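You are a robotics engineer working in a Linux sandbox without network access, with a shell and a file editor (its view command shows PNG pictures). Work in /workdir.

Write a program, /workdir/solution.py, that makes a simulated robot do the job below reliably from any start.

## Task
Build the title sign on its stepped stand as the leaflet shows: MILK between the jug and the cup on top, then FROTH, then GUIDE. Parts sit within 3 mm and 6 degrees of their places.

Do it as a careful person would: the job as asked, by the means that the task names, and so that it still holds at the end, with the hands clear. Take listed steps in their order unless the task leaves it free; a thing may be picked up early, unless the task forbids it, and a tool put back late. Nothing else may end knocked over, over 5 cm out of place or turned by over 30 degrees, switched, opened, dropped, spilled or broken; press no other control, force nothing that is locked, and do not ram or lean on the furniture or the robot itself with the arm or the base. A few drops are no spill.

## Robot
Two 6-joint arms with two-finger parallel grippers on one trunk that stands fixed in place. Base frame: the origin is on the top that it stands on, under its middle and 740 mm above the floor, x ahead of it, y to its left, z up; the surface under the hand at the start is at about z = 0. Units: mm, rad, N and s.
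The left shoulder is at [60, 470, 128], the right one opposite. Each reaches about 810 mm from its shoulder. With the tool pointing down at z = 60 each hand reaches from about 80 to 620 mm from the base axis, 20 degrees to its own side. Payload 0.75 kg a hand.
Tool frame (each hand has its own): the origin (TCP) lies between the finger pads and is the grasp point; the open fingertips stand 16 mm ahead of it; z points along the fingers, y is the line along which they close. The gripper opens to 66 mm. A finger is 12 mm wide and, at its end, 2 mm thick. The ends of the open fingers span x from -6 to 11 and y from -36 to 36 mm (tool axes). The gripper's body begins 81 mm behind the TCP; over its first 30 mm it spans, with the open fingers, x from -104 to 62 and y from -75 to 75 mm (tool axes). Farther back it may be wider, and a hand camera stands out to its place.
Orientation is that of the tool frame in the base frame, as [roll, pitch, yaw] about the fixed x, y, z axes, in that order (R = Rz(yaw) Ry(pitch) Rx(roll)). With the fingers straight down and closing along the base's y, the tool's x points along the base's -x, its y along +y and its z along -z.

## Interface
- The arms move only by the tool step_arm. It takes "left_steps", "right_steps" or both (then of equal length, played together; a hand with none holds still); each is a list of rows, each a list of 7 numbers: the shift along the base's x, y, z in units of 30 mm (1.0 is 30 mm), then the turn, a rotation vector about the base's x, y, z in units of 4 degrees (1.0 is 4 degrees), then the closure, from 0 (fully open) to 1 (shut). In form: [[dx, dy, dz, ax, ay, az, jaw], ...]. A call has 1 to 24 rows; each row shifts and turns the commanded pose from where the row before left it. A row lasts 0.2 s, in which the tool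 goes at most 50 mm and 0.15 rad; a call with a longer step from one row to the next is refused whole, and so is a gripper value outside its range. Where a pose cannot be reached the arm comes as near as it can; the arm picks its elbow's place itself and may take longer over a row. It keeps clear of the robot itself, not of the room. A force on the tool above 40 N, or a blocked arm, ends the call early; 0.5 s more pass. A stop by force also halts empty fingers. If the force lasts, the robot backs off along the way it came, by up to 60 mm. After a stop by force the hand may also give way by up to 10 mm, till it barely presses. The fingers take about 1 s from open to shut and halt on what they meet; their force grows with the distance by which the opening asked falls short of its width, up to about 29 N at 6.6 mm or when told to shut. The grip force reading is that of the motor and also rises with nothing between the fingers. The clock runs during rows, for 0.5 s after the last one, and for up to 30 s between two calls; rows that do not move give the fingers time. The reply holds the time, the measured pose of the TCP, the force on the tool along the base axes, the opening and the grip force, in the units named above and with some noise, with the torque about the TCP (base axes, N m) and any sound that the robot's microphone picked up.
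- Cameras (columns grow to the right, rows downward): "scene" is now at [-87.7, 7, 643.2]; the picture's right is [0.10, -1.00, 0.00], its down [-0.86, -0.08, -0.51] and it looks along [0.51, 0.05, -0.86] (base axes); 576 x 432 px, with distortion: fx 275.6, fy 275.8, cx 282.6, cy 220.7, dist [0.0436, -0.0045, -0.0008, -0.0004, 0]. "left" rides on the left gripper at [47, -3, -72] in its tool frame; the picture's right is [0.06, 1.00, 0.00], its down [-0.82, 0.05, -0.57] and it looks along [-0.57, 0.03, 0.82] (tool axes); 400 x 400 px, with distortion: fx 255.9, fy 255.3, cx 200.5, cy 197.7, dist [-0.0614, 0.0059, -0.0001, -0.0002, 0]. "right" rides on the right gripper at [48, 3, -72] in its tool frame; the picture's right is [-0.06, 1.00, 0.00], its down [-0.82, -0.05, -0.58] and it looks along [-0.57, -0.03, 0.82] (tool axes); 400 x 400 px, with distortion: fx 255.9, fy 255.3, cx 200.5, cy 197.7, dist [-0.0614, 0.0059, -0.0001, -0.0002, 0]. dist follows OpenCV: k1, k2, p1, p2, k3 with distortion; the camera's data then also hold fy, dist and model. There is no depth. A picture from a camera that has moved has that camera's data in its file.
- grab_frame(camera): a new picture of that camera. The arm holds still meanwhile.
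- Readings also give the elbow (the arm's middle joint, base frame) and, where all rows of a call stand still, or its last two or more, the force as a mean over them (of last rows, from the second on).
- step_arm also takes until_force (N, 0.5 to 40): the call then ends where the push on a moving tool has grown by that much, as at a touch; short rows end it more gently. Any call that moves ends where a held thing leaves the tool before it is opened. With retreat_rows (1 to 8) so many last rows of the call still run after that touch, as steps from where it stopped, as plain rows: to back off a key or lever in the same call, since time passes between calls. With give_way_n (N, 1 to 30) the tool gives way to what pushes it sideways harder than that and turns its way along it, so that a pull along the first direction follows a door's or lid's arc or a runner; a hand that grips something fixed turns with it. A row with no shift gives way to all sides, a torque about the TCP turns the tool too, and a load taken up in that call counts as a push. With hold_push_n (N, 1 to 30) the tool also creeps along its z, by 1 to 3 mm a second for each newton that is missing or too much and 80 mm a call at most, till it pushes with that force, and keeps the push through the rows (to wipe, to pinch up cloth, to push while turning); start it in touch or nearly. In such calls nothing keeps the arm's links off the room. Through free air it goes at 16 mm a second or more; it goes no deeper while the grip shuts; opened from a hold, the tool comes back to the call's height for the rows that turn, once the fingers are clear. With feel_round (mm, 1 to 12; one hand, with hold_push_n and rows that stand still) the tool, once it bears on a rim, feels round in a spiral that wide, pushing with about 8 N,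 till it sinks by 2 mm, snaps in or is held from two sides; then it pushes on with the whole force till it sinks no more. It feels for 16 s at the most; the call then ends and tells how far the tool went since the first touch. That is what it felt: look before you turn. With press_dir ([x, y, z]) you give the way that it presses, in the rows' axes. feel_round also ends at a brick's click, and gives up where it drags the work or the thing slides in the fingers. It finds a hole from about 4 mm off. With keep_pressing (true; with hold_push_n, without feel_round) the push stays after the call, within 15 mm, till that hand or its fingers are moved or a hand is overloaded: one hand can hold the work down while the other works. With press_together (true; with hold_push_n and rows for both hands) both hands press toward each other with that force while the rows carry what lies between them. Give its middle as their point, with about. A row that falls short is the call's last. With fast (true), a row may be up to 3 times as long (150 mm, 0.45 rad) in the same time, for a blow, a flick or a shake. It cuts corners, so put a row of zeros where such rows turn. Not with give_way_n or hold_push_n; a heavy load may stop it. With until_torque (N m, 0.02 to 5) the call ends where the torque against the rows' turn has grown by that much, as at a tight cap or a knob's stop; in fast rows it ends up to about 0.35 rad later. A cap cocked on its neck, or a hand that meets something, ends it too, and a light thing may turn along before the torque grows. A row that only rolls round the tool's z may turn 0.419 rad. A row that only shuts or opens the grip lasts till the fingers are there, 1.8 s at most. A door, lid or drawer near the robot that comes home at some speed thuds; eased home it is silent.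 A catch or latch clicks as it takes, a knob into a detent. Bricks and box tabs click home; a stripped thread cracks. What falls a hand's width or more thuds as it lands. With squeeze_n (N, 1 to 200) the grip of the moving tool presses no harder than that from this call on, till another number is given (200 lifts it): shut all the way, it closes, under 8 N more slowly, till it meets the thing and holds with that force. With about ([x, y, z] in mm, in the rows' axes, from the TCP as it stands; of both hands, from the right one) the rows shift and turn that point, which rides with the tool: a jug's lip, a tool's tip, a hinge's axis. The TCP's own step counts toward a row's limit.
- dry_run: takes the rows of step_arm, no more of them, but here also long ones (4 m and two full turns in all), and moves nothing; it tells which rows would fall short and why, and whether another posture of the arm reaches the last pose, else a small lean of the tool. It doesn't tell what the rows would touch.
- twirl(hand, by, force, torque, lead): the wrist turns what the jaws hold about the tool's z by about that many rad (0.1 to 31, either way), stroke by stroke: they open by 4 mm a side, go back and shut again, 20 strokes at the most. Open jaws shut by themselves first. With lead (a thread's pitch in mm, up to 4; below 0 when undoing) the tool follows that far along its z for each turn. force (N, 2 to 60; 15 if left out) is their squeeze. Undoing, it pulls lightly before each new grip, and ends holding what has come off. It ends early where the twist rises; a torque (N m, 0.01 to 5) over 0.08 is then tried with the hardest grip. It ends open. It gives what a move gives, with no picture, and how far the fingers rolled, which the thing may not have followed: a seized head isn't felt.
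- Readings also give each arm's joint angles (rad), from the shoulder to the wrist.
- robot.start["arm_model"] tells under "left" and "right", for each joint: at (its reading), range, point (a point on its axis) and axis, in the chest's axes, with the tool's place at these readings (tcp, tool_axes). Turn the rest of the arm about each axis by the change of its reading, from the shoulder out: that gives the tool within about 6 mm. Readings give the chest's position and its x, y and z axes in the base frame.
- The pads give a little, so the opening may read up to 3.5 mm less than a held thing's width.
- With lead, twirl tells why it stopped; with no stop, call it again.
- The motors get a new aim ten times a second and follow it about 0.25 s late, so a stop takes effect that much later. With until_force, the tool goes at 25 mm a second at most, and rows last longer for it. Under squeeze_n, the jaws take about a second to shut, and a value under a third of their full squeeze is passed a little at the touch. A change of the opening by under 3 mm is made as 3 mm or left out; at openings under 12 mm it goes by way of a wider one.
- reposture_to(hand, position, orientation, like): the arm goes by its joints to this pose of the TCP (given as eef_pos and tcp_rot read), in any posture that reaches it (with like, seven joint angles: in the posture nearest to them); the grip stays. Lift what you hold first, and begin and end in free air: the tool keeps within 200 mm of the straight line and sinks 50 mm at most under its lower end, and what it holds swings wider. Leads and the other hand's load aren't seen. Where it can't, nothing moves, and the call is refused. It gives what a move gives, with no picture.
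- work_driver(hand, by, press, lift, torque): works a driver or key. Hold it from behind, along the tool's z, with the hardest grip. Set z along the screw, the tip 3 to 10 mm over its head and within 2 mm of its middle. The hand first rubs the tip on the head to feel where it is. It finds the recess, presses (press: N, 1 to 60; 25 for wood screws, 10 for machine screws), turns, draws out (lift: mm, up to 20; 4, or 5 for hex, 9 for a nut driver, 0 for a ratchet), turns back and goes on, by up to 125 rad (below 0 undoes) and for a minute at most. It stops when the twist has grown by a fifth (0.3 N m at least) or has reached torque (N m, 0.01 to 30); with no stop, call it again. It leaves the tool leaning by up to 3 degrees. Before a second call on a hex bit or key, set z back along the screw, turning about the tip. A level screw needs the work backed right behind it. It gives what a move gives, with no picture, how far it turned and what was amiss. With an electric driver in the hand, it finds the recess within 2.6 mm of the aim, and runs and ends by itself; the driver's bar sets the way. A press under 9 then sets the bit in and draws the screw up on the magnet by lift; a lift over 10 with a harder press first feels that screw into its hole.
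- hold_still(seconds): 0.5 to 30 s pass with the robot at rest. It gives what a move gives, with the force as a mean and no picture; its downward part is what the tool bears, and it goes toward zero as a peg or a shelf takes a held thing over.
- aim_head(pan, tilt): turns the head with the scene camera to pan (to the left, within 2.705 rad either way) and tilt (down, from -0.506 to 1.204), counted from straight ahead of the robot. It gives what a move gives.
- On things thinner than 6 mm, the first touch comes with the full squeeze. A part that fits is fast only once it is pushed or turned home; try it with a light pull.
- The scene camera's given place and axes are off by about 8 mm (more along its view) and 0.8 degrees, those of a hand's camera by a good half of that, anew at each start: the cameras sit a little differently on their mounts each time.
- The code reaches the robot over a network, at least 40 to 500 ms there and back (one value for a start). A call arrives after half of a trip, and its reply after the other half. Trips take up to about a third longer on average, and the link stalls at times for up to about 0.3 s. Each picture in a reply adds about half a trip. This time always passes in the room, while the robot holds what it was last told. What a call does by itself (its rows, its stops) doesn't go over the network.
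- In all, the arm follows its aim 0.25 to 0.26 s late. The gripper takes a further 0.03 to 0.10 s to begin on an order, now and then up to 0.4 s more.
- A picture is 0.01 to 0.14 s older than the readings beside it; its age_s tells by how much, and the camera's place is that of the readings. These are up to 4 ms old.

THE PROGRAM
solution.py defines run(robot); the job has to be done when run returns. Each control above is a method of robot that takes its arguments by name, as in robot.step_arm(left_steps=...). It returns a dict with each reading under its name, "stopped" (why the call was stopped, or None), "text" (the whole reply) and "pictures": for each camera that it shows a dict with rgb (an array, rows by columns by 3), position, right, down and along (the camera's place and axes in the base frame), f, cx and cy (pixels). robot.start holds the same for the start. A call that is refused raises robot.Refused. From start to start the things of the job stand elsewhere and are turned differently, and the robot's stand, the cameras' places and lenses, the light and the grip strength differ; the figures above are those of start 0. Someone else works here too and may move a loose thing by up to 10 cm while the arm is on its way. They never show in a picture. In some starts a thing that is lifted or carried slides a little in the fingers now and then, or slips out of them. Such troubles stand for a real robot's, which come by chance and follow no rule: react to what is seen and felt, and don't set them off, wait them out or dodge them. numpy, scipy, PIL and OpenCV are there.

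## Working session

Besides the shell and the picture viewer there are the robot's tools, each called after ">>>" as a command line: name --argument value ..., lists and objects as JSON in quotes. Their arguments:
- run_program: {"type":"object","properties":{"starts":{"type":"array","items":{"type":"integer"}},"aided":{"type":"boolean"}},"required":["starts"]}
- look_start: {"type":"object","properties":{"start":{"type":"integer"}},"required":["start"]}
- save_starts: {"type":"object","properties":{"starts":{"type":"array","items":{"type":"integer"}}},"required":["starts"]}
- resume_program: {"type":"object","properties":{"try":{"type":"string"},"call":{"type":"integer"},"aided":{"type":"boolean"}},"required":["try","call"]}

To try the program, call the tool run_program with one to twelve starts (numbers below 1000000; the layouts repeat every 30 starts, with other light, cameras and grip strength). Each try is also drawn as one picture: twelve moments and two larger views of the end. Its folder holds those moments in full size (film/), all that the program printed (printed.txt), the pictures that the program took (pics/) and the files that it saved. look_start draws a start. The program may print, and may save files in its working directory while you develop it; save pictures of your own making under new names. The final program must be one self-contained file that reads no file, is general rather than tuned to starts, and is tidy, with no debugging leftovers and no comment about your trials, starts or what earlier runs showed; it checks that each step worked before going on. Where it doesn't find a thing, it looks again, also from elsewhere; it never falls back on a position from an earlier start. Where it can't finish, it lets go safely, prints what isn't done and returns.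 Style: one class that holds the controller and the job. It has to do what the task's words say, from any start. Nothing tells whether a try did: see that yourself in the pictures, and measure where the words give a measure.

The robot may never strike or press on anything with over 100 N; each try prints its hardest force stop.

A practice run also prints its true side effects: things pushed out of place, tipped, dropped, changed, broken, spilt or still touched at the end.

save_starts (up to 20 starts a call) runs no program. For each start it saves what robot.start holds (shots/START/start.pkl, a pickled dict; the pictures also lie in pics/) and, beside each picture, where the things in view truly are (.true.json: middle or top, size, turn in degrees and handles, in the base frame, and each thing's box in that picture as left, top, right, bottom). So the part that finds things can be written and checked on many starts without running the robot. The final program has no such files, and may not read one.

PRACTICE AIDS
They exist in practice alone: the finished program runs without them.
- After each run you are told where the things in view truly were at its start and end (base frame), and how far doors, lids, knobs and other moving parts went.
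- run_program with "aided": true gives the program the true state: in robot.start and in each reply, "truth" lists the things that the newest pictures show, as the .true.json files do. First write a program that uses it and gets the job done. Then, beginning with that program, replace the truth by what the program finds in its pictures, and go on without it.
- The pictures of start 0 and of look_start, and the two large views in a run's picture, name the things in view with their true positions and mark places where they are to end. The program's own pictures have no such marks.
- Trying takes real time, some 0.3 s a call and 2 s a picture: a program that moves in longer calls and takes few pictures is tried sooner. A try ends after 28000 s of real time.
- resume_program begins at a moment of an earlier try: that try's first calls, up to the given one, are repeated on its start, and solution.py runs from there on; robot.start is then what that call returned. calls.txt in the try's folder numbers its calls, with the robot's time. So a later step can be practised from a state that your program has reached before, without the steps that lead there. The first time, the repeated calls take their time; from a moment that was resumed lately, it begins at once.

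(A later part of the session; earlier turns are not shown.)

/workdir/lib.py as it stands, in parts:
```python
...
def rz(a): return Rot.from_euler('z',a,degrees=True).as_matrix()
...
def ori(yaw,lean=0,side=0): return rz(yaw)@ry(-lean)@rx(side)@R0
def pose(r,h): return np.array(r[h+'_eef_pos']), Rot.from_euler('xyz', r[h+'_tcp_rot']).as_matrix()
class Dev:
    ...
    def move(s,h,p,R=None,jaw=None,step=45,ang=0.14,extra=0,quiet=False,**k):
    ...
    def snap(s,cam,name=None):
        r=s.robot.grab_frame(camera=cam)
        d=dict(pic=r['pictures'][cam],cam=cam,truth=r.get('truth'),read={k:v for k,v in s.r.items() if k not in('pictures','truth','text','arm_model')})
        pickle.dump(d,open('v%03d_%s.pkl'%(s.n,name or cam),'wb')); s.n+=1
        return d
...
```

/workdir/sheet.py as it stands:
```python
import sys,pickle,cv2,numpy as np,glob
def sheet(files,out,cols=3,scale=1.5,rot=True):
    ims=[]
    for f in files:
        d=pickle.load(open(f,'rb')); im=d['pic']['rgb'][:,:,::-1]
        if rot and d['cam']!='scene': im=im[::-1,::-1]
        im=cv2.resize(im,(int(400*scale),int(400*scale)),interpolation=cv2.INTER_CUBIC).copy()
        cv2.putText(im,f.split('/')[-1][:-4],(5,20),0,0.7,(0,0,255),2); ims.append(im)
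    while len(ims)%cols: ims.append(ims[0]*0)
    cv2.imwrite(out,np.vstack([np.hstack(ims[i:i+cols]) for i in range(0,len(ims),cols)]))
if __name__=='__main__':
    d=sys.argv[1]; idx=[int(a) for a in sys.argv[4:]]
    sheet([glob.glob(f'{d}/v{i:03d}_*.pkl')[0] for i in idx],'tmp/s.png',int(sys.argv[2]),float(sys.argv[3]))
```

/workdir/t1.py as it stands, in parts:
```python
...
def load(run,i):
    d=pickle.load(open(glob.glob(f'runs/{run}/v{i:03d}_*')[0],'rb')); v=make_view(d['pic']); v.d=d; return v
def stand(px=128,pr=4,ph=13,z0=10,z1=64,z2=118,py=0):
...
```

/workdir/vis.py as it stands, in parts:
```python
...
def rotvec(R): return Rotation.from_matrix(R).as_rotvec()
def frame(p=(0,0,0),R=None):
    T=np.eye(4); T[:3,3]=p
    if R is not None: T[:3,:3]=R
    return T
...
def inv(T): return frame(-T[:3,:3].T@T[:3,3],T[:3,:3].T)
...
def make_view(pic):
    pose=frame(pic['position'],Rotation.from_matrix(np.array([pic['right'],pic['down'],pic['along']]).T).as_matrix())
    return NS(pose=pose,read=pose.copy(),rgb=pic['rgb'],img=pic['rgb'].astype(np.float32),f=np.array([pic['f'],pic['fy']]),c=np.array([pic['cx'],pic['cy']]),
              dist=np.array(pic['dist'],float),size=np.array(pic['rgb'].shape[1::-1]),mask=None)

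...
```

View /workdir/tmp/a.png

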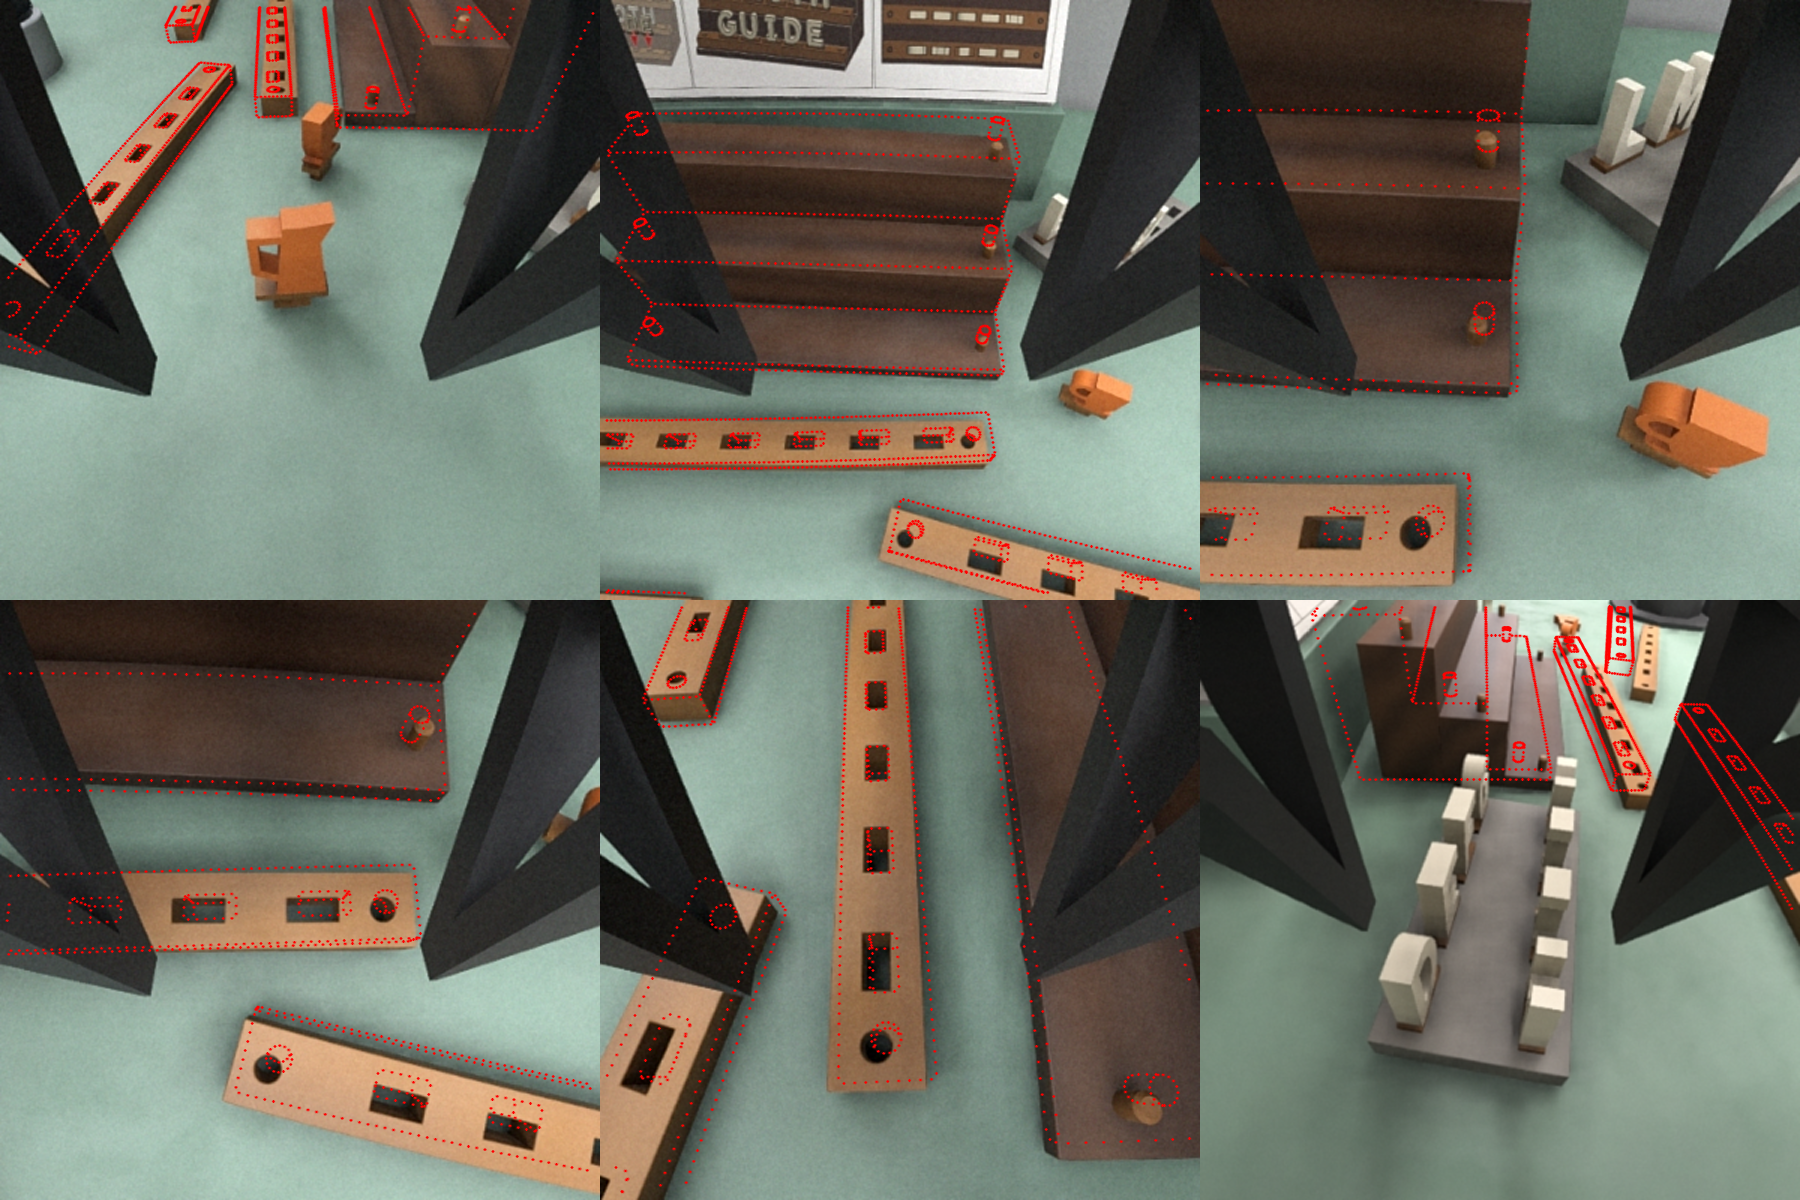

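```bash
cd /workdir; python3 -c "
import pickle,cv2,numpy as np
for s in range(40):
    d=pickle.load(open(f'shots/{s}/start.pkl','rb')); o=[]
    for c in ('left','right','scene'):
        p=d['pictures'][c]; g=cv2.cvtColor(p['rgb'],cv2.COLOR_RGB2GRAY).astype(np.float32)
        gx=cv2.Sobel(g,cv2.CV_32F,1,0)/8; gy=cv2.Sobel(g,cv2.CV_32F,0,1)/8; m=np.hypot(gx,gy)
        rng=cv2.dilate(g,np.ones((9,9)))-cv2.erode(g,np.ones((9,9)))
        k=(rng>80)&(m>=cv2.dilate(m,np.ones((5,5))))
        noise=1.48*np.median(np.abs(g-cv2.GaussianBlur(g,(0,0),1.5)))
        o.append('%s sharp %.2f noise %.1f med %s f %.0f k1 %.3f'%(c[0],np.median(m[k]/rng[k]),noise,np.median(p['rgb'].reshape(-1,3),0).astype(int),p['f'],p['dist'][0]))
    print(s,' | '.join(o))
"
```

```text
0 l sharp 0.42 noise 1.1 med [129 140 125] f 256 k1 -0.061 | r sharp 0.43 noise 2.1 med [119 138 130] f 256 k1 -0.061 | s sharp 0.41 noise 2.9 med [136 140 127] f 276 k1 0.044
1 l sharp 0.40 noise 1.1 med [111 116  96] f 256 k1 -0.061 | r sharp 0.46 noise 0.8 med [124 135 126] f 256 k1 -0.061 | s sharp 0.43 noise 2.3 med [135 137 116] f 239 k1 0.044
2 l sharp 0.40 noise 1.0 med [153 159 128] f 256 k1 -0.061 | r sharp 0.43 noise 2.2 med [141 154 131] f 256 k1 -0.061 | s sharp 0.42 noise 1.7 med [140 140 117] f 242 k1 0.044
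3 l sharp 0.42 noise 1.5 med [141 154 129] f 256 k1 -0.061 | r sharp 0.34 noise 0.8 med [130 147 128] f 256 k1 -0.061 | s sharp 0.41 noise 1.8 med [124 124 111] f 268 k1 0.044
4 l sharp 0.45 noise 1.6 med [146 153 126] f 256 k1 -0.061 | r sharp 0.40 noise 1.6 med [131 111  84] f 256 k1 -0.061 | s sharp 0.44 noise 2.2 med [143 146 125] f 247 k1 0.044
5 l sharp 0.38 noise 2.4 med [88 96 84] f 256 k1 -0.061 | r sharp 0.42 noise 1.4 med [93 89 73] f 256 k1 -0.061 | s sharp 0.42 noise 2.4 med [113 118 102] f 247 k1 0.044
6 l sharp 0.36 noise 0.8 med [80 92 87] f 256 k1 -0.061 | r sharp 0.38 noise 1.7 med [ 84 101  97] f 256 k1 -0.061 | s sharp 0.43 noise 2.3 med [101 111 105] f 237 k1 0.044
7 l sharp 0.37 noise 0.9 med [128 129 107] f 256 k1 -0.061 | r sharp 0.39 noise 1.2 med [109  88  71] f 256 k1 -0.061 | s sharp 0.44 noise 1.5 med [130 126 114] f 286 k1 0.044
8 l sharp 0.42 noise 0.9 med [ 98 101  86] f 256 k1 -0.061 | r sharp 0.38 noise 1.7 med [121 112  89] f 256 k1 -0.061 | s sharp 0.41 noise 1.7 med [136 136 116] f 261 k1 0.044
9 l sharp 0.40 noise 1.9 med [109 116  97] f 256 k1 -0.061 | r sharp 0.42 noise 1.4 med [123 135 137] f 256 k1 -0.061 | s sharp 0.42 noise 1.3 med [149 145 135] f 237 k1 0.044
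10 l sharp 0.43 noise 1.6 med [77 82 65] f 256 k1 -0.061 | r sharp 0.39 noise 0.7 med [103 106  85] f 256 k1 -0.061 | s sharp 0.44 noise 2.2 med [109 107  86] f 270 k1 0.044
11 l sharp 0.40 noise 0.8 med [ 97 104  89] f 256 k1 -0.061 | r sharp 0.46 noise 1.9 med [118 126 113] f 256 k1 -0.061 | s sharp 0.40 noise 2.6 med [106 111  99] f 268 k1 0.044
12 l sharp 0.35 noise 1.1 med [82 87 76] f 256 k1 -0.061 | r sharp 0.43 noise 0.7 med [101 112  95] f 256 k1 -0.061 | s sharp 0.42 noise 2.6 med [112 109  97] f 216 k1 0.044
13 l sharp 0.42 noise 1.8 med [ 87 102  94] f 256 k1 -0.061 | r sharp 0.35 noise 1.8 med [86 73 63] f 256 k1 -0.061 | s sharp 0.43 noise 1.4 med [106 109 103] f 259 k1 0.044
14 l sharp 0.41 noise 2.4 med [ 98 101  89] f 256 k1 -0.061 | r sharp 0.43 noise 1.7 med [110 116 103] f 256 k1 -0.061 | s sharp 0.40 noise 1.5 med [119 113  96] f 221 k1 0.044
15 l sharp 0.40 noise 2.5 med [ 98 105 100] f 256 k1 -0.061 | r sharp 0.40 noise 2.4 med [116 128 122] f 256 k1 -0.061 | s sharp 0.44 noise 1.8 med [100 102  94] f 268 k1 0.044
16 l sharp 0.45 noise 1.5 med [86 99 91] f 256 k1 -0.061 | r sharp 0.39 noise 2.0 med [82 67 57] f 256 k1 -0.061 | s sharp 0.44 noise 1.7 med [110 114 104] f 244 k1 0.044
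17 l sharp 0.41 noise 0.9 med [ 94 113 108] f 256 k1 -0.061 | r sharp 0.41 noise 0.8 med [112 127 122] f 256 k1 -0.061 | s sharp 0.42 noise 1.5 med [87 98 92] f 280 k1 0.044
18 l sharp 0.46 noise 1.3 med [77 88 81] f 256 k1 -0.061 | r sharp 0.41 noise 1.2 med [ 91 104 104] f 256 k1 -0.061 | s sharp 0.42 noise 3.0 med [114 119 110] f 241 k1 0.044
19 l sharp 0.34 noise 1.1 med [105 107  93] f 256 k1 -0.061 | r sharp 0.42 noise 2.5 med [93 77 63] f 256 k1 -0.061 | s sharp 0.41 noise 2.7 med [111 105  88] f 230 k1 0.044
20 l sharp 0.32 noise 2.1 med [102 111 104] f 256 k1 -0.061 | r sharp 0.43 noise 1.9 med [93 80 69] f 256 k1 -0.061 | s sharp 0.42 noise 2.5 med [119 128 115] f 245 k1 0.044
21 l sharp 0.45 noise 1.9 med [100 108  99] f 256 k1 -0.061 | r sharp 0.31 noise 2.2 med [97 97 84] f 256 k1 -0.061 | s sharp 0.44 noise 1.8 med [103 105  91] f 295 k1 0.044
22 l sharp 0.43 noise 1.2 med [105 115 102] f 256 k1 -0.061 | r sharp 0.34 noise 0.7 med [118 132 124] f 256 k1 -0.061 | s sharp 0.44 noise 1.6 med [114 119 109] f 284 k1 0.044
23 l sharp 0.42 noise 1.6 med [87 96 85] f 256 k1 -0.061 | r sharp 0.41 noise 1.2 med [121 130 117] f 256 k1 -0.061 | s sharp 0.43 noise 2.3 med [116 119 108] f 290 k1 0.044
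24 l sharp 0.46 noise 0.9 med [96 92 79] f 256 k1 -0.061 | r sharp 0.34 noise 1.4 med [105 117 108] f 256 k1 -0.061 | s sharp 0.44 noise 2.0 med [109 114 104] f 213 k1 0.044
25 l sharp 0.41 noise 1.2 med [127 140 127] f 256 k1 -0.061 | r sharp 0.43 noise 1.5 med [96 80 69] f 256 k1 -0.061 | s sharp 0.42 noise 1.1 med [129 133 128] f 266 k1 0.044
26 l sharp 0.37 noise 0.8 med [110 121 107] f 256 k1 -0.061 | r sharp 0.32 noise 2.9 med [108  93  72] f 256 k1 -0.061 | s sharp 0.43 noise 2.9 med [129 134 115] f 288 k1 0.044
27 l sharp 0.42 noise 1.6 med [ 95 102  85] f 256 k1 -0.061 | r sharp 0.40 noise 1.1 med [110 115  97] f 256 k1 -0.061 | s sharp 0.43 noise 2.3 med [116 118 101] f 244 k1 0.044
28 l sharp 0.41 noise 1.5 med [ 93 105  97] f 256 k1 -0.061 | r sharp 0.43 noise 0.8 med [114 126 115] f 256 k1 -0.061 | s sharp 0.39 noise 1.8 med [116 117 108] f 222 k1 0.044
29 l sharp 0.44 noise 1.3 med [102 108  93] f 256 k1 -0.061 | r sharp 0.41 noise 1.0 med [115 131 117] f 256 k1 -0.061 | s sharp 0.43 noise 1.4 med [146 145 131] f 247 k1 0.044
30 l sharp 0.38 noise 1.4 med [111 125 115] f 256 k1 -0.061 | r sharp 0.40 noise 2.2 med [123 133 125] f 256 k1 -0.061 | s sharp 0.41 noise 2.2 med [137 136 126] f 249 k1 0.044
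31 l sharp 0.46 noise 1.1 med [137 139 118] f 256 k1 -0.061 | r sharp 0.41 noise 0.8 med [120 123 111] f 256 k1 -0.061 | s sharp 0.43 noise 2.5 med [118 118 109] f 262 k1 0.044
32 l sharp 0.39 noise 2.2 med [91 99 93] f 256 k1 -0.061 | r sharp 0.31 noise 0.8 med [ 93 106  98] f 256 k1 -0.061 | s sharp 0.42 noise 2.2 med [113 112 101] f 228 k1 0.044
33 l sharp 0.41 noise 2.0 med [121 136 114] f 256 k1 -0.061 | r sharp 0.41 noise 1.5 med [123 103  78] f 256 k1 -0.061 | s sharp 0.41 noise 2.7 med [136 139 117] f 284 k1 0.044
34 l sharp 0.42 noise 1.4 med [103 118 106] f 256 k1 -0.061 | r sharp 0.40 noise 2.3 med [91 84 73] f 256 k1 -0.061 | s sharp 0.44 noise 1.4 med [102 109 103] f 294 k1 0.044
35 l sharp 0.40 noise 0.9 med [ 94 101  90] f 256 k1 -0.061 | r sharp 0.44 noise 2.3 med [113 109  92] f 256 k1 -0.061 | s sharp 0.43 noise 2.3 med [117 116 106] f 247 k1 0.044
36 l sharp 0.41 noise 1.5 med [115 126 113] f 256 k1 -0.061 | r sharp 0.47 noise 1.2 med [135 141 130] f 256 k1 -0.061 | s sharp 0.43 noise 2.8 med [116 117 103] f 240 k1 0.044
37 l sharp 0.43 noise 1.0 med [ 92 102  95] f 256 k1 -0.061 | r sharp 0.40 noise 1.9 med [93 78 68] f 256 k1 -0.061 | s sharp 0.42 noise 2.7 med [109 115 113] f 267 k1 0.044
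38 l sharp 0.44 noise 2.1 med [77 85 74] f 256 k1 -0.061 | r sharp 0.40 noise 1.5 med [91 85 68] f 256 k1 -0.061 | s sharp 0.40 noise 1.5 med [122 121 112] f 212 k1 0.044
39 l sharp 0.43 noise 2.1 med [104 110  92] f 256 k1 -0.061 | r sharp 0.35 noise 1.7 med [95 87 72] f 256 k1 -0.061 | s sharp 0.40 noise 1.9 med [121 124 108] f 230 k1 0.044
```

```bash
cd /workdir; cat > solution.py <<'EOF'
import sys; sys.path.insert(0,'/workdir')
from lib import *
def run(robot):
    t0=time.time()
    d=Dev(robot)
    T={t['name']:t for t in robot.start['truth']}
    d.move('left',[300,330,250],ori(0)); d.move('right',[300,-450,250],ori(0))
    d.snap('scene')
    for h,nm,off in(('left','letter d',(69,-28)),('right','letter m',(23,-28))):
        t=T[nm]; Rr=rz(t['yaw']); c=np.array(t['centre'],float)+Rr@np.array([*off,0]); c[2]=0; yaw=t['yaw']+90
        print(h,'rack',c,t['yaw'])
        def tool_at(local,z,dy,lean):
            p=c+Rr@np.array([*local,0]); p[2]=z
            d.move(h,p,ori(yaw+dy,lean),extra=1,quiet=True); d.snap(h,'rack'+h[0])
        for x in(-69,-23,23,69): tool_at((x,-10),100,0,12)
        for x in(69,23,-23,-69):
            if h=='right' and x>0: continue
            tool_at((x,-72),92,0,15)
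        tool_at((-60,-30),105,-45,10)
        tool_at((60,-30),105,45,10)
        tool_at((0,-30),170,0,0)
        d.move(h,[300,330 if h=='left' else -450,250],ori(0))
    d.move('left',[230,330,150],ori(-90,-15))
    for j in(0,.25,.5,.8,1):
        d.move('left',[230,330,150],jaw=j,extra=4); d.snap('left','fingers')
    d.move('left',[230,330,150],jaw=.5,extra=4)
    # gripper from outside
    d.move('left',[230,130,130],ori(-90,0))
    d.move('right',[230,-150,200],ori(90,55),extra=1); d.snap('right','grip')
    d.move('left',[230,130,130],ori(0,0),extra=1); d.snap('right','grip')
    d.move('left',[230,130,130],ori(45,0),extra=1); d.snap('right','grip')
    d.move('left',[230,130,130],ori(90,0),extra=1); d.snap('right','grip'); d.snap('scene')
    print('real',time.time()-t0, t0)
EOF
```

```text
(no output)
```

>>> run_program --starts '[31,36]' --aided true

```text
start 31: the program ran to its end; ended at 75 s after 67 calls; force stops 0; side effects: none; picture: runs/006_start31/film.png
truly, at the start (base frame, mm): stepped sign stand middle [426.0, -98.0, 59.0], turned -92.0 degrees; five-slot rail middle [215.0, 70.0, 8.0], turned -90.0 degrees; letter g middle [384.0, 149.0, 37.0], turned -94.0 degrees; letter u middle [392.0, -345.0, 38.0], turned -86.0 degrees; letter i middle [331.0, 199.0, 38.0], turned -94.0 degrees; letter d middle [394.0, 287.0, 38.0], turned -94.0 degrees; letter e middle [390.0, 241.0, 38.0], turned -94.0 degrees; five-slot rail middle [117.0, -104.0, 8.0], turned -101.0 degrees; letter f middle [387.0, 195.0, 38.0], turned -94.0 degrees; letter r middle [411.0, -508.0, 29.0], turned -136.0 degrees; letter o middle [451.0, -387.0, 37.0], turned -86.0 degrees; letter t middle [389.0, -299.0, 38.0], turned -86.0 degrees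; letter h middle [338.0, 291.0, 38.0], turned -94.0 degrees; six-slot rail middle [296.0, -124.0, 8.0], turned -93.0 degrees; wooden jug picture middle [244.0, -264.0, 29.0], turned 104.0 degrees; letter m middle [448.0, -341.0, 38.0], turned -86.0 degrees
truly, at the end (base frame, mm): stepped sign stand middle [426.0, -98.0, 59.0], turned -92.0 degrees; five-slot rail middle [215.0, 70.0, 8.0], turned -90.0 degrees; letter g middle [384.0, 149.0, 37.0], turned -94.0 degrees; letter u middle [392.0, -345.0, 38.0], turned -86.0 degrees; letter i middle [331.0, 199.0, 38.0], turned -94.0 degrees; letter d middle [394.0, 287.0, 38.0], turned -94.0 degrees; letter e middle [390.0, 241.0, 38.0], turned -94.0 degrees; five-slot rail middle [117.0, -104.0, 8.0], turned -101.0 degrees; letter f middle [387.0, 195.0, 38.0], turned -94.0 degrees; letter r middle [411.0, -508.0, 29.0], turned -136.0 degrees; letter t middle [389.0, -299.0, 38.0], turned -86.0 degrees; letter h middle [338.0, 291.0, 38.0], turned -94.0 degrees; six-slot rail middle [296.0, -124.0, 8.0], turned -93.0 degrees; wooden jug picture middle [244.0, -264.0, 29.0], turned 104.0 degrees; letter i middle [335.0, 245.0, 38.0], turned -94.0 degrees; letter k middle [328.0, 153.0, 38.0], turned -94.0 degrees
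t 1.2 left cmd [300. 330. 250.] err [-0.5 -1.3  2.5] [0.26 0.63 0.09] F [7.8, -4.2, 4.6] w 66.0 [0.532, -0.258, 0.0, 1.766, 0.002, 1.646, 0.532]
t 2.5 right cmd [ 300. -450.  250.] err [ 6.9 -1.7 -0.7] [-0.21 -0.4   0.09] F [5.2, -0.5, 3.1] w 66.0 [0.077, -0.37, 0.0, 1.874, -0.003, 1.632, 0.075]
left rack [361.26 220.12   0.  ] -94.0
t 25.4 left cmd [300. 330. 250.] err [ 2.  -1.5  0.3] [-0.09  0.17 -0.09] F [5.4, -2.4, 0.1] w 66.0 [0.527, -0.258, 0.0, 1.773, 0.003, 1.63, 0.524]
right rack [ 421.67 -365.9     0.  ] -86.0
t 45.4 right cmd [ 300. -450.  250.] err [ 4.9  3.7 -0.5] [-0.09 -0.29 -0.02] F [6.2, 0.5, 1.9] w 66.0 [0.099, -0.374, 0.0, 1.878, -0.003, 1.634, 0.099]
t 48.5 left cmd [230. 330. 150.] err [ 0.6 -0.8  2.8] [0.   1.47 0.98] F [5.3, -4.4, 2.1] w 66.0 [0.829, -0.281, 0.0, 2.147, -0.155, 1.492, -0.7]
t 50.2 left cmd [230. 330. 150.] err [ 0.9 -0.4  2.8] [0.06 1.36 0.78] F [3.4, -4.0, 1.9] w 66.0 [0.831, -0.281, 0.0, 2.147, -0.159, 1.491, -0.702]
t 52.3 left cmd [230. 330. 150.] err [ 0.2 -0.2  2. ] [0.18 1.25 0.41] F [3.2, -4.8, 2.0] w 50.0 [0.834, -0.283, 0.0, 2.152, -0.161, 1.489, -0.702]
t 54.5 left cmd [230. 330. 150.] err [0.1 0.  1.9] [0.18 1.25 0.41] F [1.6, -1.9, 0.2] w 33.0 [0.834, -0.283, 0.0, 2.152, -0.161, 1.489, -0.702]
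t 56.6 left cmd [230. 330. 150.] err [0.  0.  1.8] [0.18 1.25 0.41] F [0.1, -1.3, 0.4] w 13.0 [0.834, -0.283, 0.0, 2.152, -0.161, 1.489, -0.702]
t 58.8 left cmd [230. 330. 150.] err [0.  0.  1.8] [0.18 1.25 0.41] F [0.7, -1.1, 0.0] w 0.0 [0.834, -0.283, 0.0, 2.154, -0.161, 1.489, -0.702]
t 61.1 left cmd [230. 330. 150.] err [-0.1  0.1  1.9] [0.18 1.25 0.41] F [-0.5, -0.1, -1.4] w 33.0 [0.834, -0.284, 0.0, 2.152, -0.161, 1.489, -0.702]
t 62.8 left cmd [230. 130. 130.] err [0.4 5.8 0.9] [0.92 1.01 0.13] F [-3.5, 6.6, -0.5] w 33.0 [1.094, 0.113, 0.0, 1.758, 0.009, 1.293, -0.476]
t 66.3 right cmd [ 230. -150.  200.] err [ 0.6 -3.4  2.3] [ 0.46  0.18 -0.21] F [-1.9, -1.2, 1.7] w 66.0 [0.73, -0.358, 0.0, 2.32, 1.096, 0.759, -1.515]
t 69.8 left cmd [230. 130. 130.] err [ 0.3  0.6 -0.3] [ 0.09 -0.11  0.09] F [2.8, -4.9, 2.1] w 33.0 [1.107, 0.115, 0.0, 1.759, -0.002, 1.269, 1.108]
t 72.2 left cmd [230. 130. 130.] err [-0.6  2.7 -0.8] [ 0.83 -0.3   0.13] F [-2.3, 6.1, -1.6] w 33.0 [1.112, 0.115, 0.0, 1.761, -0.01, 1.276, 1.902]
t 74.5 left cmd [230. 130. 130.] err [-2.2  2.8  0.2] [ 1.32 -0.1  -0.41] F [-2.5, 3.7, 0.7] w 33.0 [1.115, 0.117, 0.0, 1.756, -0.012, 1.288, 2.683]
real 57.95921850204468 1798740542.2322118

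start 36: the program ran to its end; ended at 70 s after 67 calls; force stops 0; side effects: none; picture: runs/006_start36/film.png
truly, at the start (base frame, mm): stepped sign stand middle [422.0, 6.0, 59.0], turned -86.0 degrees; five-slot rail middle [104.0, 188.0, 8.0], turned 129.0 degrees; letter g middle [493.0, 232.0, 37.0], turned -84.0 degrees; letter u middle [414.0, -243.0, 38.0], turned -90.0 degrees; letter i middle [432.0, 271.0, 38.0], turned -84.0 degrees; letter d middle [477.0, 369.0, 38.0], turned -84.0 degrees; letter e middle [482.0, 323.0, 38.0], turned -84.0 degrees; five-slot rail middle [152.0, -260.0, 8.0], turned -168.0 degrees; letter f middle [487.0, 278.0, 38.0], turned -84.0 degrees; letter r middle [546.0, -320.0, 29.0], turned -18.0 degrees; letter o middle [470.0, -288.0, 37.0], turned -90.0 degrees; letter t middle [414.0, -197.0, 38.0], turned -90.0 degrees; letter h middle [422.0, 363.0, 38.0], turned -84.0 degrees; six-slot rail middle [274.0, -35.0, 8.0], turned -100.0 degrees; wooden jug picture middle [279.0, -383.0, 29.0], turned 51.0 degrees; letter m middle [470.0, -242.0, 38.0], turned -90.0 degrees
truly, at the end (base frame, mm): stepped sign stand middle [422.0, 6.0, 59.0], turned -86.0 degrees; five-slot rail middle [104.0, 188.0, 8.0], turned 129.0 degrees; letter g middle [493.0, 232.0, 37.0], turned -84.0 degrees; letter i middle [432.0, 271.0, 38.0], turned -84.0 degrees; letter d middle [477.0, 369.0, 38.0], turned -84.0 degrees; letter e middle [482.0, 323.0, 38.0], turned -84.0 degrees; five-slot rail middle [152.0, -260.0, 8.0], turned -168.0 degrees; letter f middle [487.0, 278.0, 38.0], turned -84.0 degrees; letter r middle [546.0, -320.0, 29.0], turned -18.0 degrees; letter t middle [414.0, -197.0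, 38.0], turned -90.0 degrees; letter h middle [422.0, 363.0, 38.0], turned -84.0 degrees; six-slot rail middle [274.0, -35.0, 8.0], turned -100.0 degrees; wooden jug picture middle [279.0, -383.0, 29.0], turned 51.0 degrees; letter m middle [470.0, -242.0, 38.0], turned -90.0 degrees; letter i middle [427.0, 317.0, 38.0], turned -84.0 degrees; letter l middle [470.0, -196.0, 38.0], turned -90.0 degrees
300. 330. 250.] err [ 0.7 -0.2  0.5] [ 0.38  0.23 -0.21] F [6.2, -4.5, 5.2] w 65.9 [0.531, -0.26, 0.0, 1.773, -0.003, 1.635, 0.525]
t 2.6 right cmd [ 300. -450.  250.] err [3.9 0.1 0. ] [ 0.03 -0.29  0.21] F [6.4, -0.3, 2.9] w 65.9 [0.084, -0.379, 0.0, 1.878, 0.0, 1.637, 0.08]
left rack [456.37 297.45   0.  ] -84.0
t 23.4 left cmd [300. 330. 250.] err [ 3.9 -1.9 -0.9] [ 0.21 -0.52  0.15] F [6.1, -4.0, 3.0] w 65.9 [0.532, -0.257, 0.0, 1.777, -0.007, 1.618, 0.532]
right rack [ 442. -265.    0.] -90.0
t 42.6 right cmd [ 300. -450.  250.] err [ 3.8  1.3 -0.1] [-0.21 -0.29 -0.03] F [5.9, 0.2, 2.7] w 65.9 [0.091, -0.379, 0.0, 1.88, -0.003, 1.635, 0.091]
t 45.6 left cmd [230. 330. 150.] err [-0.6  0.2  3.1] [-0.51  0.97  0.44] F [4.8, -3.5, 2.1] w 65.9 [0.831, -0.295, 0.0, 2.157, -0.157, 1.484, -0.703]
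t 47.2 left cmd [230. 330. 150.] err [-0.8  0.4  2.7] [-0.39  0.97  0.44] F [3.8, -4.9, 2.1] w 65.9 [0.833, -0.295, 0.0, 2.159, -0.157, 1.484, -0.703]
t 49.2 left cmd [230. 330. 150.] err [-0.7  0.3  2.6] [-0.39  0.86  0.24] F [4.5, -3.9, 1.5] w 50.0 [0.836, -0.297, 0.0, 2.161, -0.161, 1.48, -0.703]
t 51.1 left cmd [230. 330. 150.] err [-0.5  0.5  2.4] [-0.28  0.75  0.21] F [3.8, -4.6, 2.1] w 33.1 [0.836, -0.297, 0.0, 2.161, -0.162, 1.48, -0.703]
t 53.1 left cmd [230. 330. 150.] err [-0.6  0.7  2.3] [-0.28  0.75  0.21] F [2.2, -2.4, 0.2] w 12.9 [0.834, -0.297, 0.0, 2.162, -0.162, 1.478, -0.703]
t 55.1 left cmd [230. 330. 150.] err [-0.6  0.7  2.3] [-0.28  0.75  0.21] F [0.3, -0.5, 0.1] w 0.0 [0.834, -0.297, 0.0, 2.162, -0.162, 1.478, -0.703]
t 57.2 left cmd [230. 330. 150.] err [-0.7  0.8  2.3] [-0.28  0.75  0.21] F [0.9, -0.7, 0.2] w 33.1 [0.834, -0.297, 0.0, 2.162, -0.161, 1.48, -0.703]
t 58.9 left cmd [230. 130. 130.] err [-4.7  6.1  0.2] [0.29 0.66 0.07] F [-2.6, 7.6, -0.8] w 33.1 [1.107, 0.099, 0.0, 1.78, 0.009, 1.274, -0.466]
t 62.3 right cmd [ 230. -150.  200.] err [-0.9 -1.3  3.4] [ 0.52  0.05 -0.11] F [-0.1, -0.4, 3.1] w 65.9 [0.738, -0.356, 0.0, 2.314, 1.093, 0.756, -1.508]
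t 65.6 left cmd [230. 130. 130.] err [-1.7  2.8 -0.7] [ 0.84 -0.29 -0.09] F [-4.4, 7.5, -2.1] w 33.1 [1.114, 0.113, 0.0, 1.765, -0.01, 1.276, 1.115]
t 67.8 left cmd [230. 130. 130.] err [-2.   3.2  0.4] [ 1.6  -0.18 -0.09] F [-3.7, 8.3, -2.2] w 33.1 [1.115, 0.119, 0.0, 1.754, -0.016, 1.293, 1.902]
t 70.0 left cmd [230. 130. 130.] err [-2.6  2.9  0.3] [ 1.89  0.2  -0.41] F [-2.4, 6.9, -1.9] w 33.1 [1.115, 0.122, 0.0, 1.747, -0.01, 1.302, 2.681]
real 56.987526416778564 1798740542.227462
```

```bash
cd /workdir; ls runs; tail -qn1 runs/*start31/printed.txt runs/*start36/printed.txt; ls runs/*start31 | tr '\n' ' '
```

```text
002_start1
004_start0
005_start0
006_start31
006_start36
real 57.95921850204468 1798740542.2322118
real 56.987526416778564 1798740542.227462
calls.txt film film.png pics printed.txt solution.py v000_scene.pkl v001_rackl.pkl v002_rackl.pkl v003_rackl.pkl v004_rackl.pkl v005_rackl.pkl v006_rackl.pkl v007_rackl.pkl v008_rackl.pkl v009_rackl.pkl v010_rackl.pkl v011_rackl.pkl v012_rackr.pkl v013_rackr.pkl v014_rackr.pkl v015_rackr.pkl v016_rackr.pkl v017_rackr.pkl v018_rackr.pkl v019_rackr.pkl v020_rackr.pkl v021_fingers.pkl v022_fingers.pkl v023_fingers.pkl v024_fingers.pkl v025_fingers.pkl v026_grip.pkl v027_grip.pkl v028_grip.pkl v029_grip.pkl v030_scene.pkl 
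```

```bash
cd /workdir; python3 sheet.py runs/006_start31 4 1.1 1 4 5 8 9 11 13 16 18 21 22 23 24 25 26 27; cp tmp/s.png tmp/s1.png; python3 sheet.py runs/006_start31 3 1.5 26 27 29
```

```text
(no output)
```

View /workdir/tmp/s1.png

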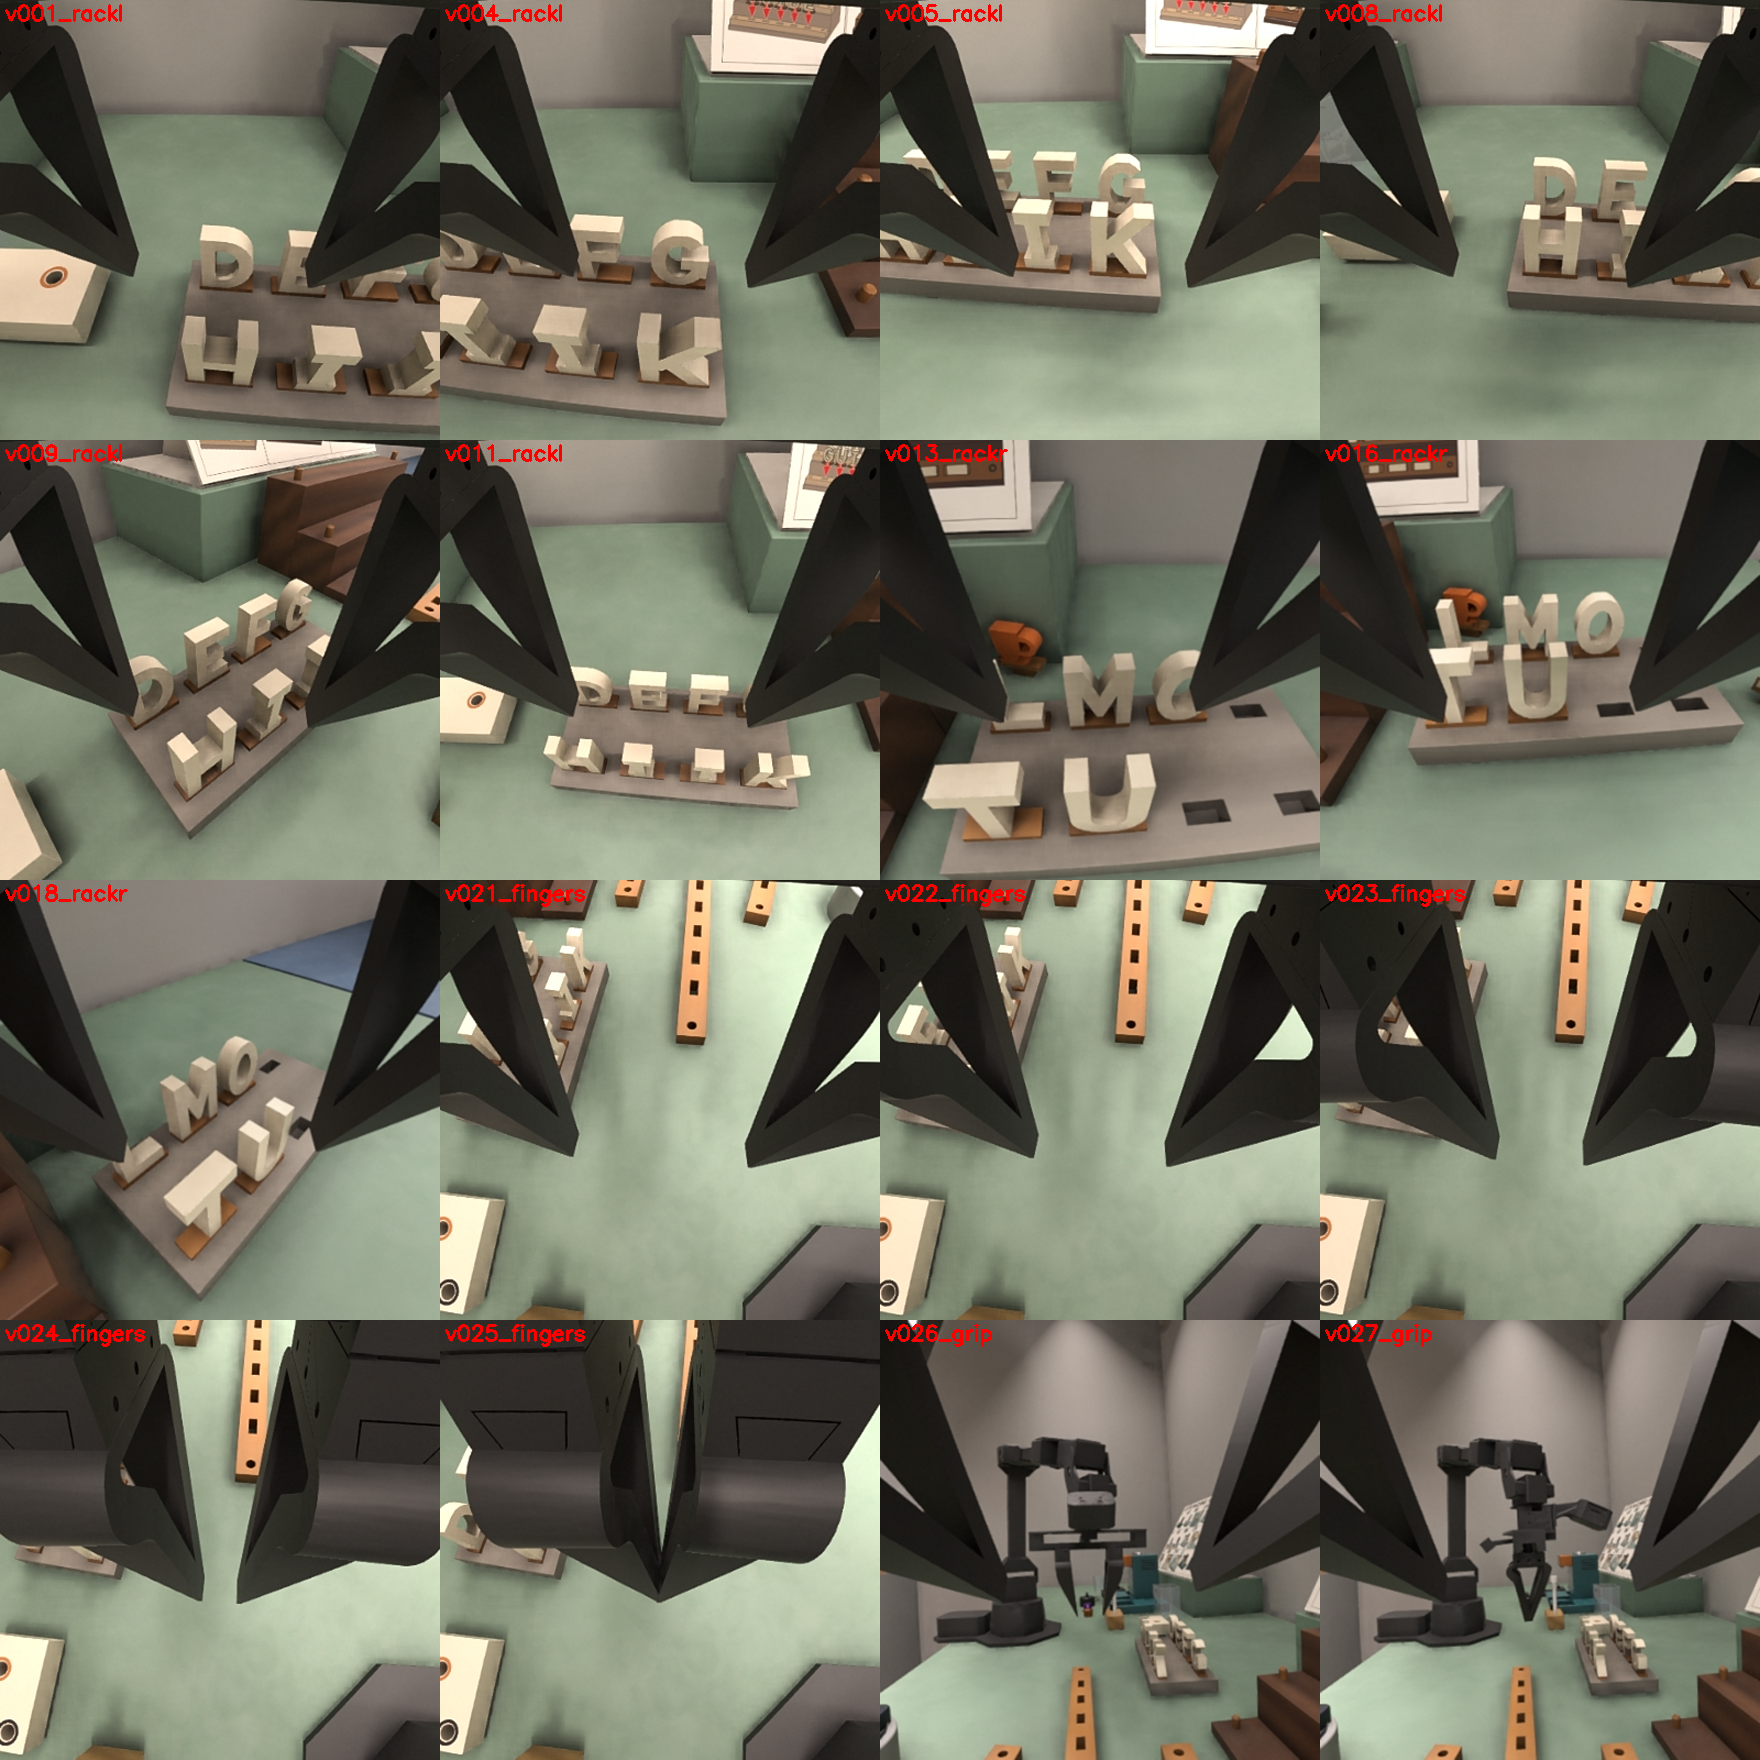

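View /workdir/tmp/s.png

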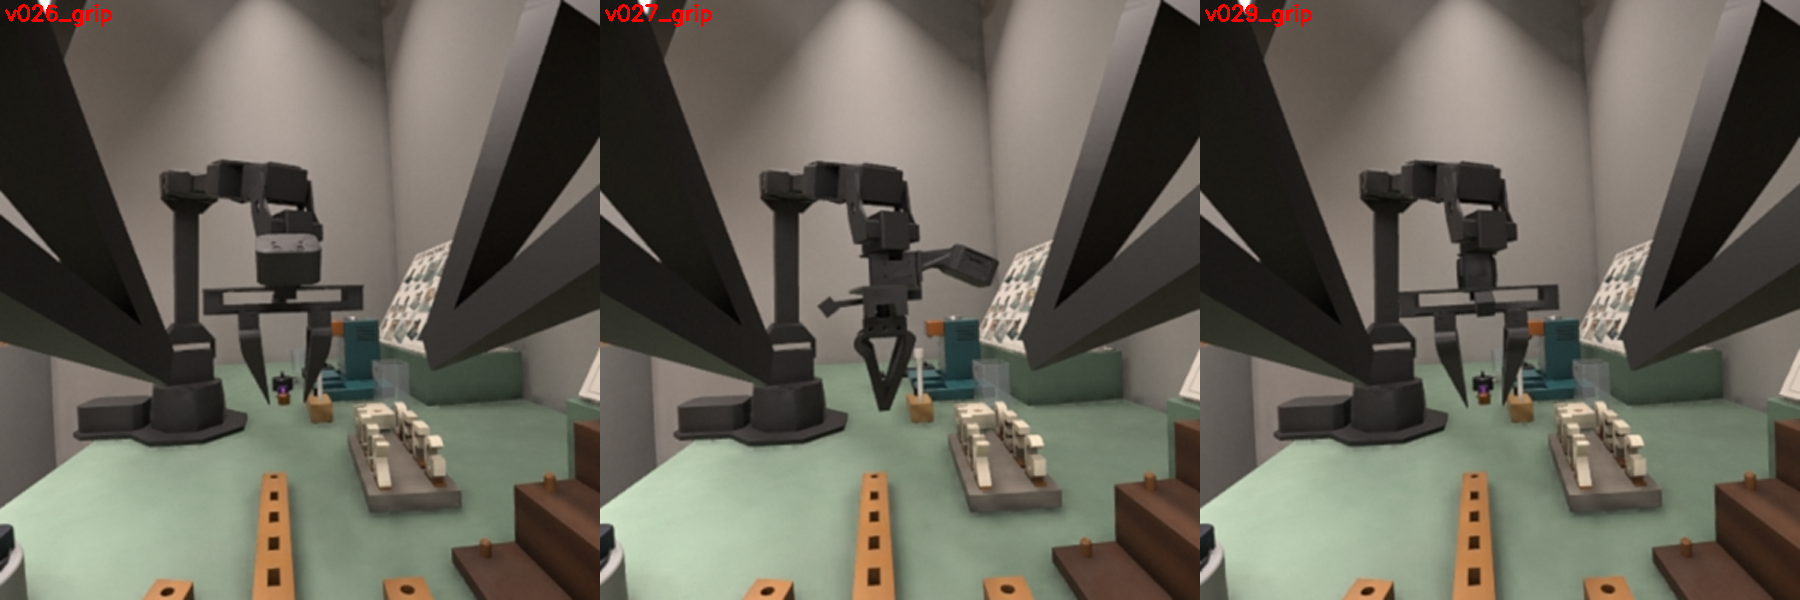

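```bash
cd /workdir; cat > t2.py <<'EOF'
from vis import *
import pickle
np.set_printoptions(precision=2,suppress=True,linewidth=200)
ims=[]
for s in range(8):
    d=pickle.load(open(f'shots/{s}/start.pkl','rb'))
    for h in('left','right'):
        v=make_view(d['pictures'][h]); T=frame(d[h+'_eef_pos'],Rotation.from_euler('xyz',d[h+'_tcp_rot']).as_matrix())
        M=inv(T)@v.pose
        if s<4: print(s,h,M[:3,3],np.degrees(rotvec(M[:3,:3])),M[:3,2])
import glob
def g(run,i): return pickle.load(open(glob.glob(f'runs/{run}/v{i:03d}_*')[0],'rb'))['pic']['rgb'][::-1,::-1,::-1]
def c(im,x,y,w,h,s):
    im=(255*(im/255.)**0.55).astype(np.uint8)
    o=cv2.resize(im[y:y+h,x:x+w],None,fx=s,fy=s,interpolation=cv2.INTER_CUBIC)
    for u in range((x//20+1)*20,x+w,20): cv2.putText(o,str(u),(int((u-x+.5)*s)-8,12),0,.35,(0,0,255)); cv2.line(o,(int((u-x+.5)*s),14),(int((u-x+.5)*s),22),(0,0,255))
    for u in range((y//20+1)*20,y+h,20): cv2.putText(o,str(u),(0,int((u-y+.5)*s)+3),0,.35,(0,0,255)); cv2.line(o,(22,int((u-y+.5)*s)),(30,int((u-y+.5)*s)),(0,0,255))
    return o
cv2.imwrite('tmp/a.png',np.hstack([c(g('006_start31',21),0,0,400,280,2.2),c(g('006_start31',23),0,0,400,280,2.2)]))
EOF
python3 t2.py
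```

```text
0 left [ 47.42  -2.32 -72.04] [-28.   -26.42  83.59] [-0.57  0.03  0.82]
0 right [ 46.49   1.61 -70.46] [-26.84 -28.63  90.18] [-0.57 -0.04  0.82]
1 left [ 47.84  -2.51 -71.9 ] [-28.15 -26.61  83.72] [-0.58  0.03  0.82]
1 right [ 46.27   2.99 -70.89] [-26.94 -28.63  90.28] [-0.58 -0.04  0.82]
2 left [ 47.29  -3.26 -71.71] [-28.18 -26.56  83.67] [-0.58  0.03  0.82]
2 right [ 48.34   3.26 -70.83] [-26.85 -28.53  90.21] [-0.57 -0.03  0.82]
3 left [ 47.78  -3.18 -72.15] [-28.   -26.39  83.58] [-0.57  0.03  0.82]
3 right [ 47.27   4.19 -70.75] [-26.85 -28.56  90.18] [-0.57 -0.03  0.82]
```

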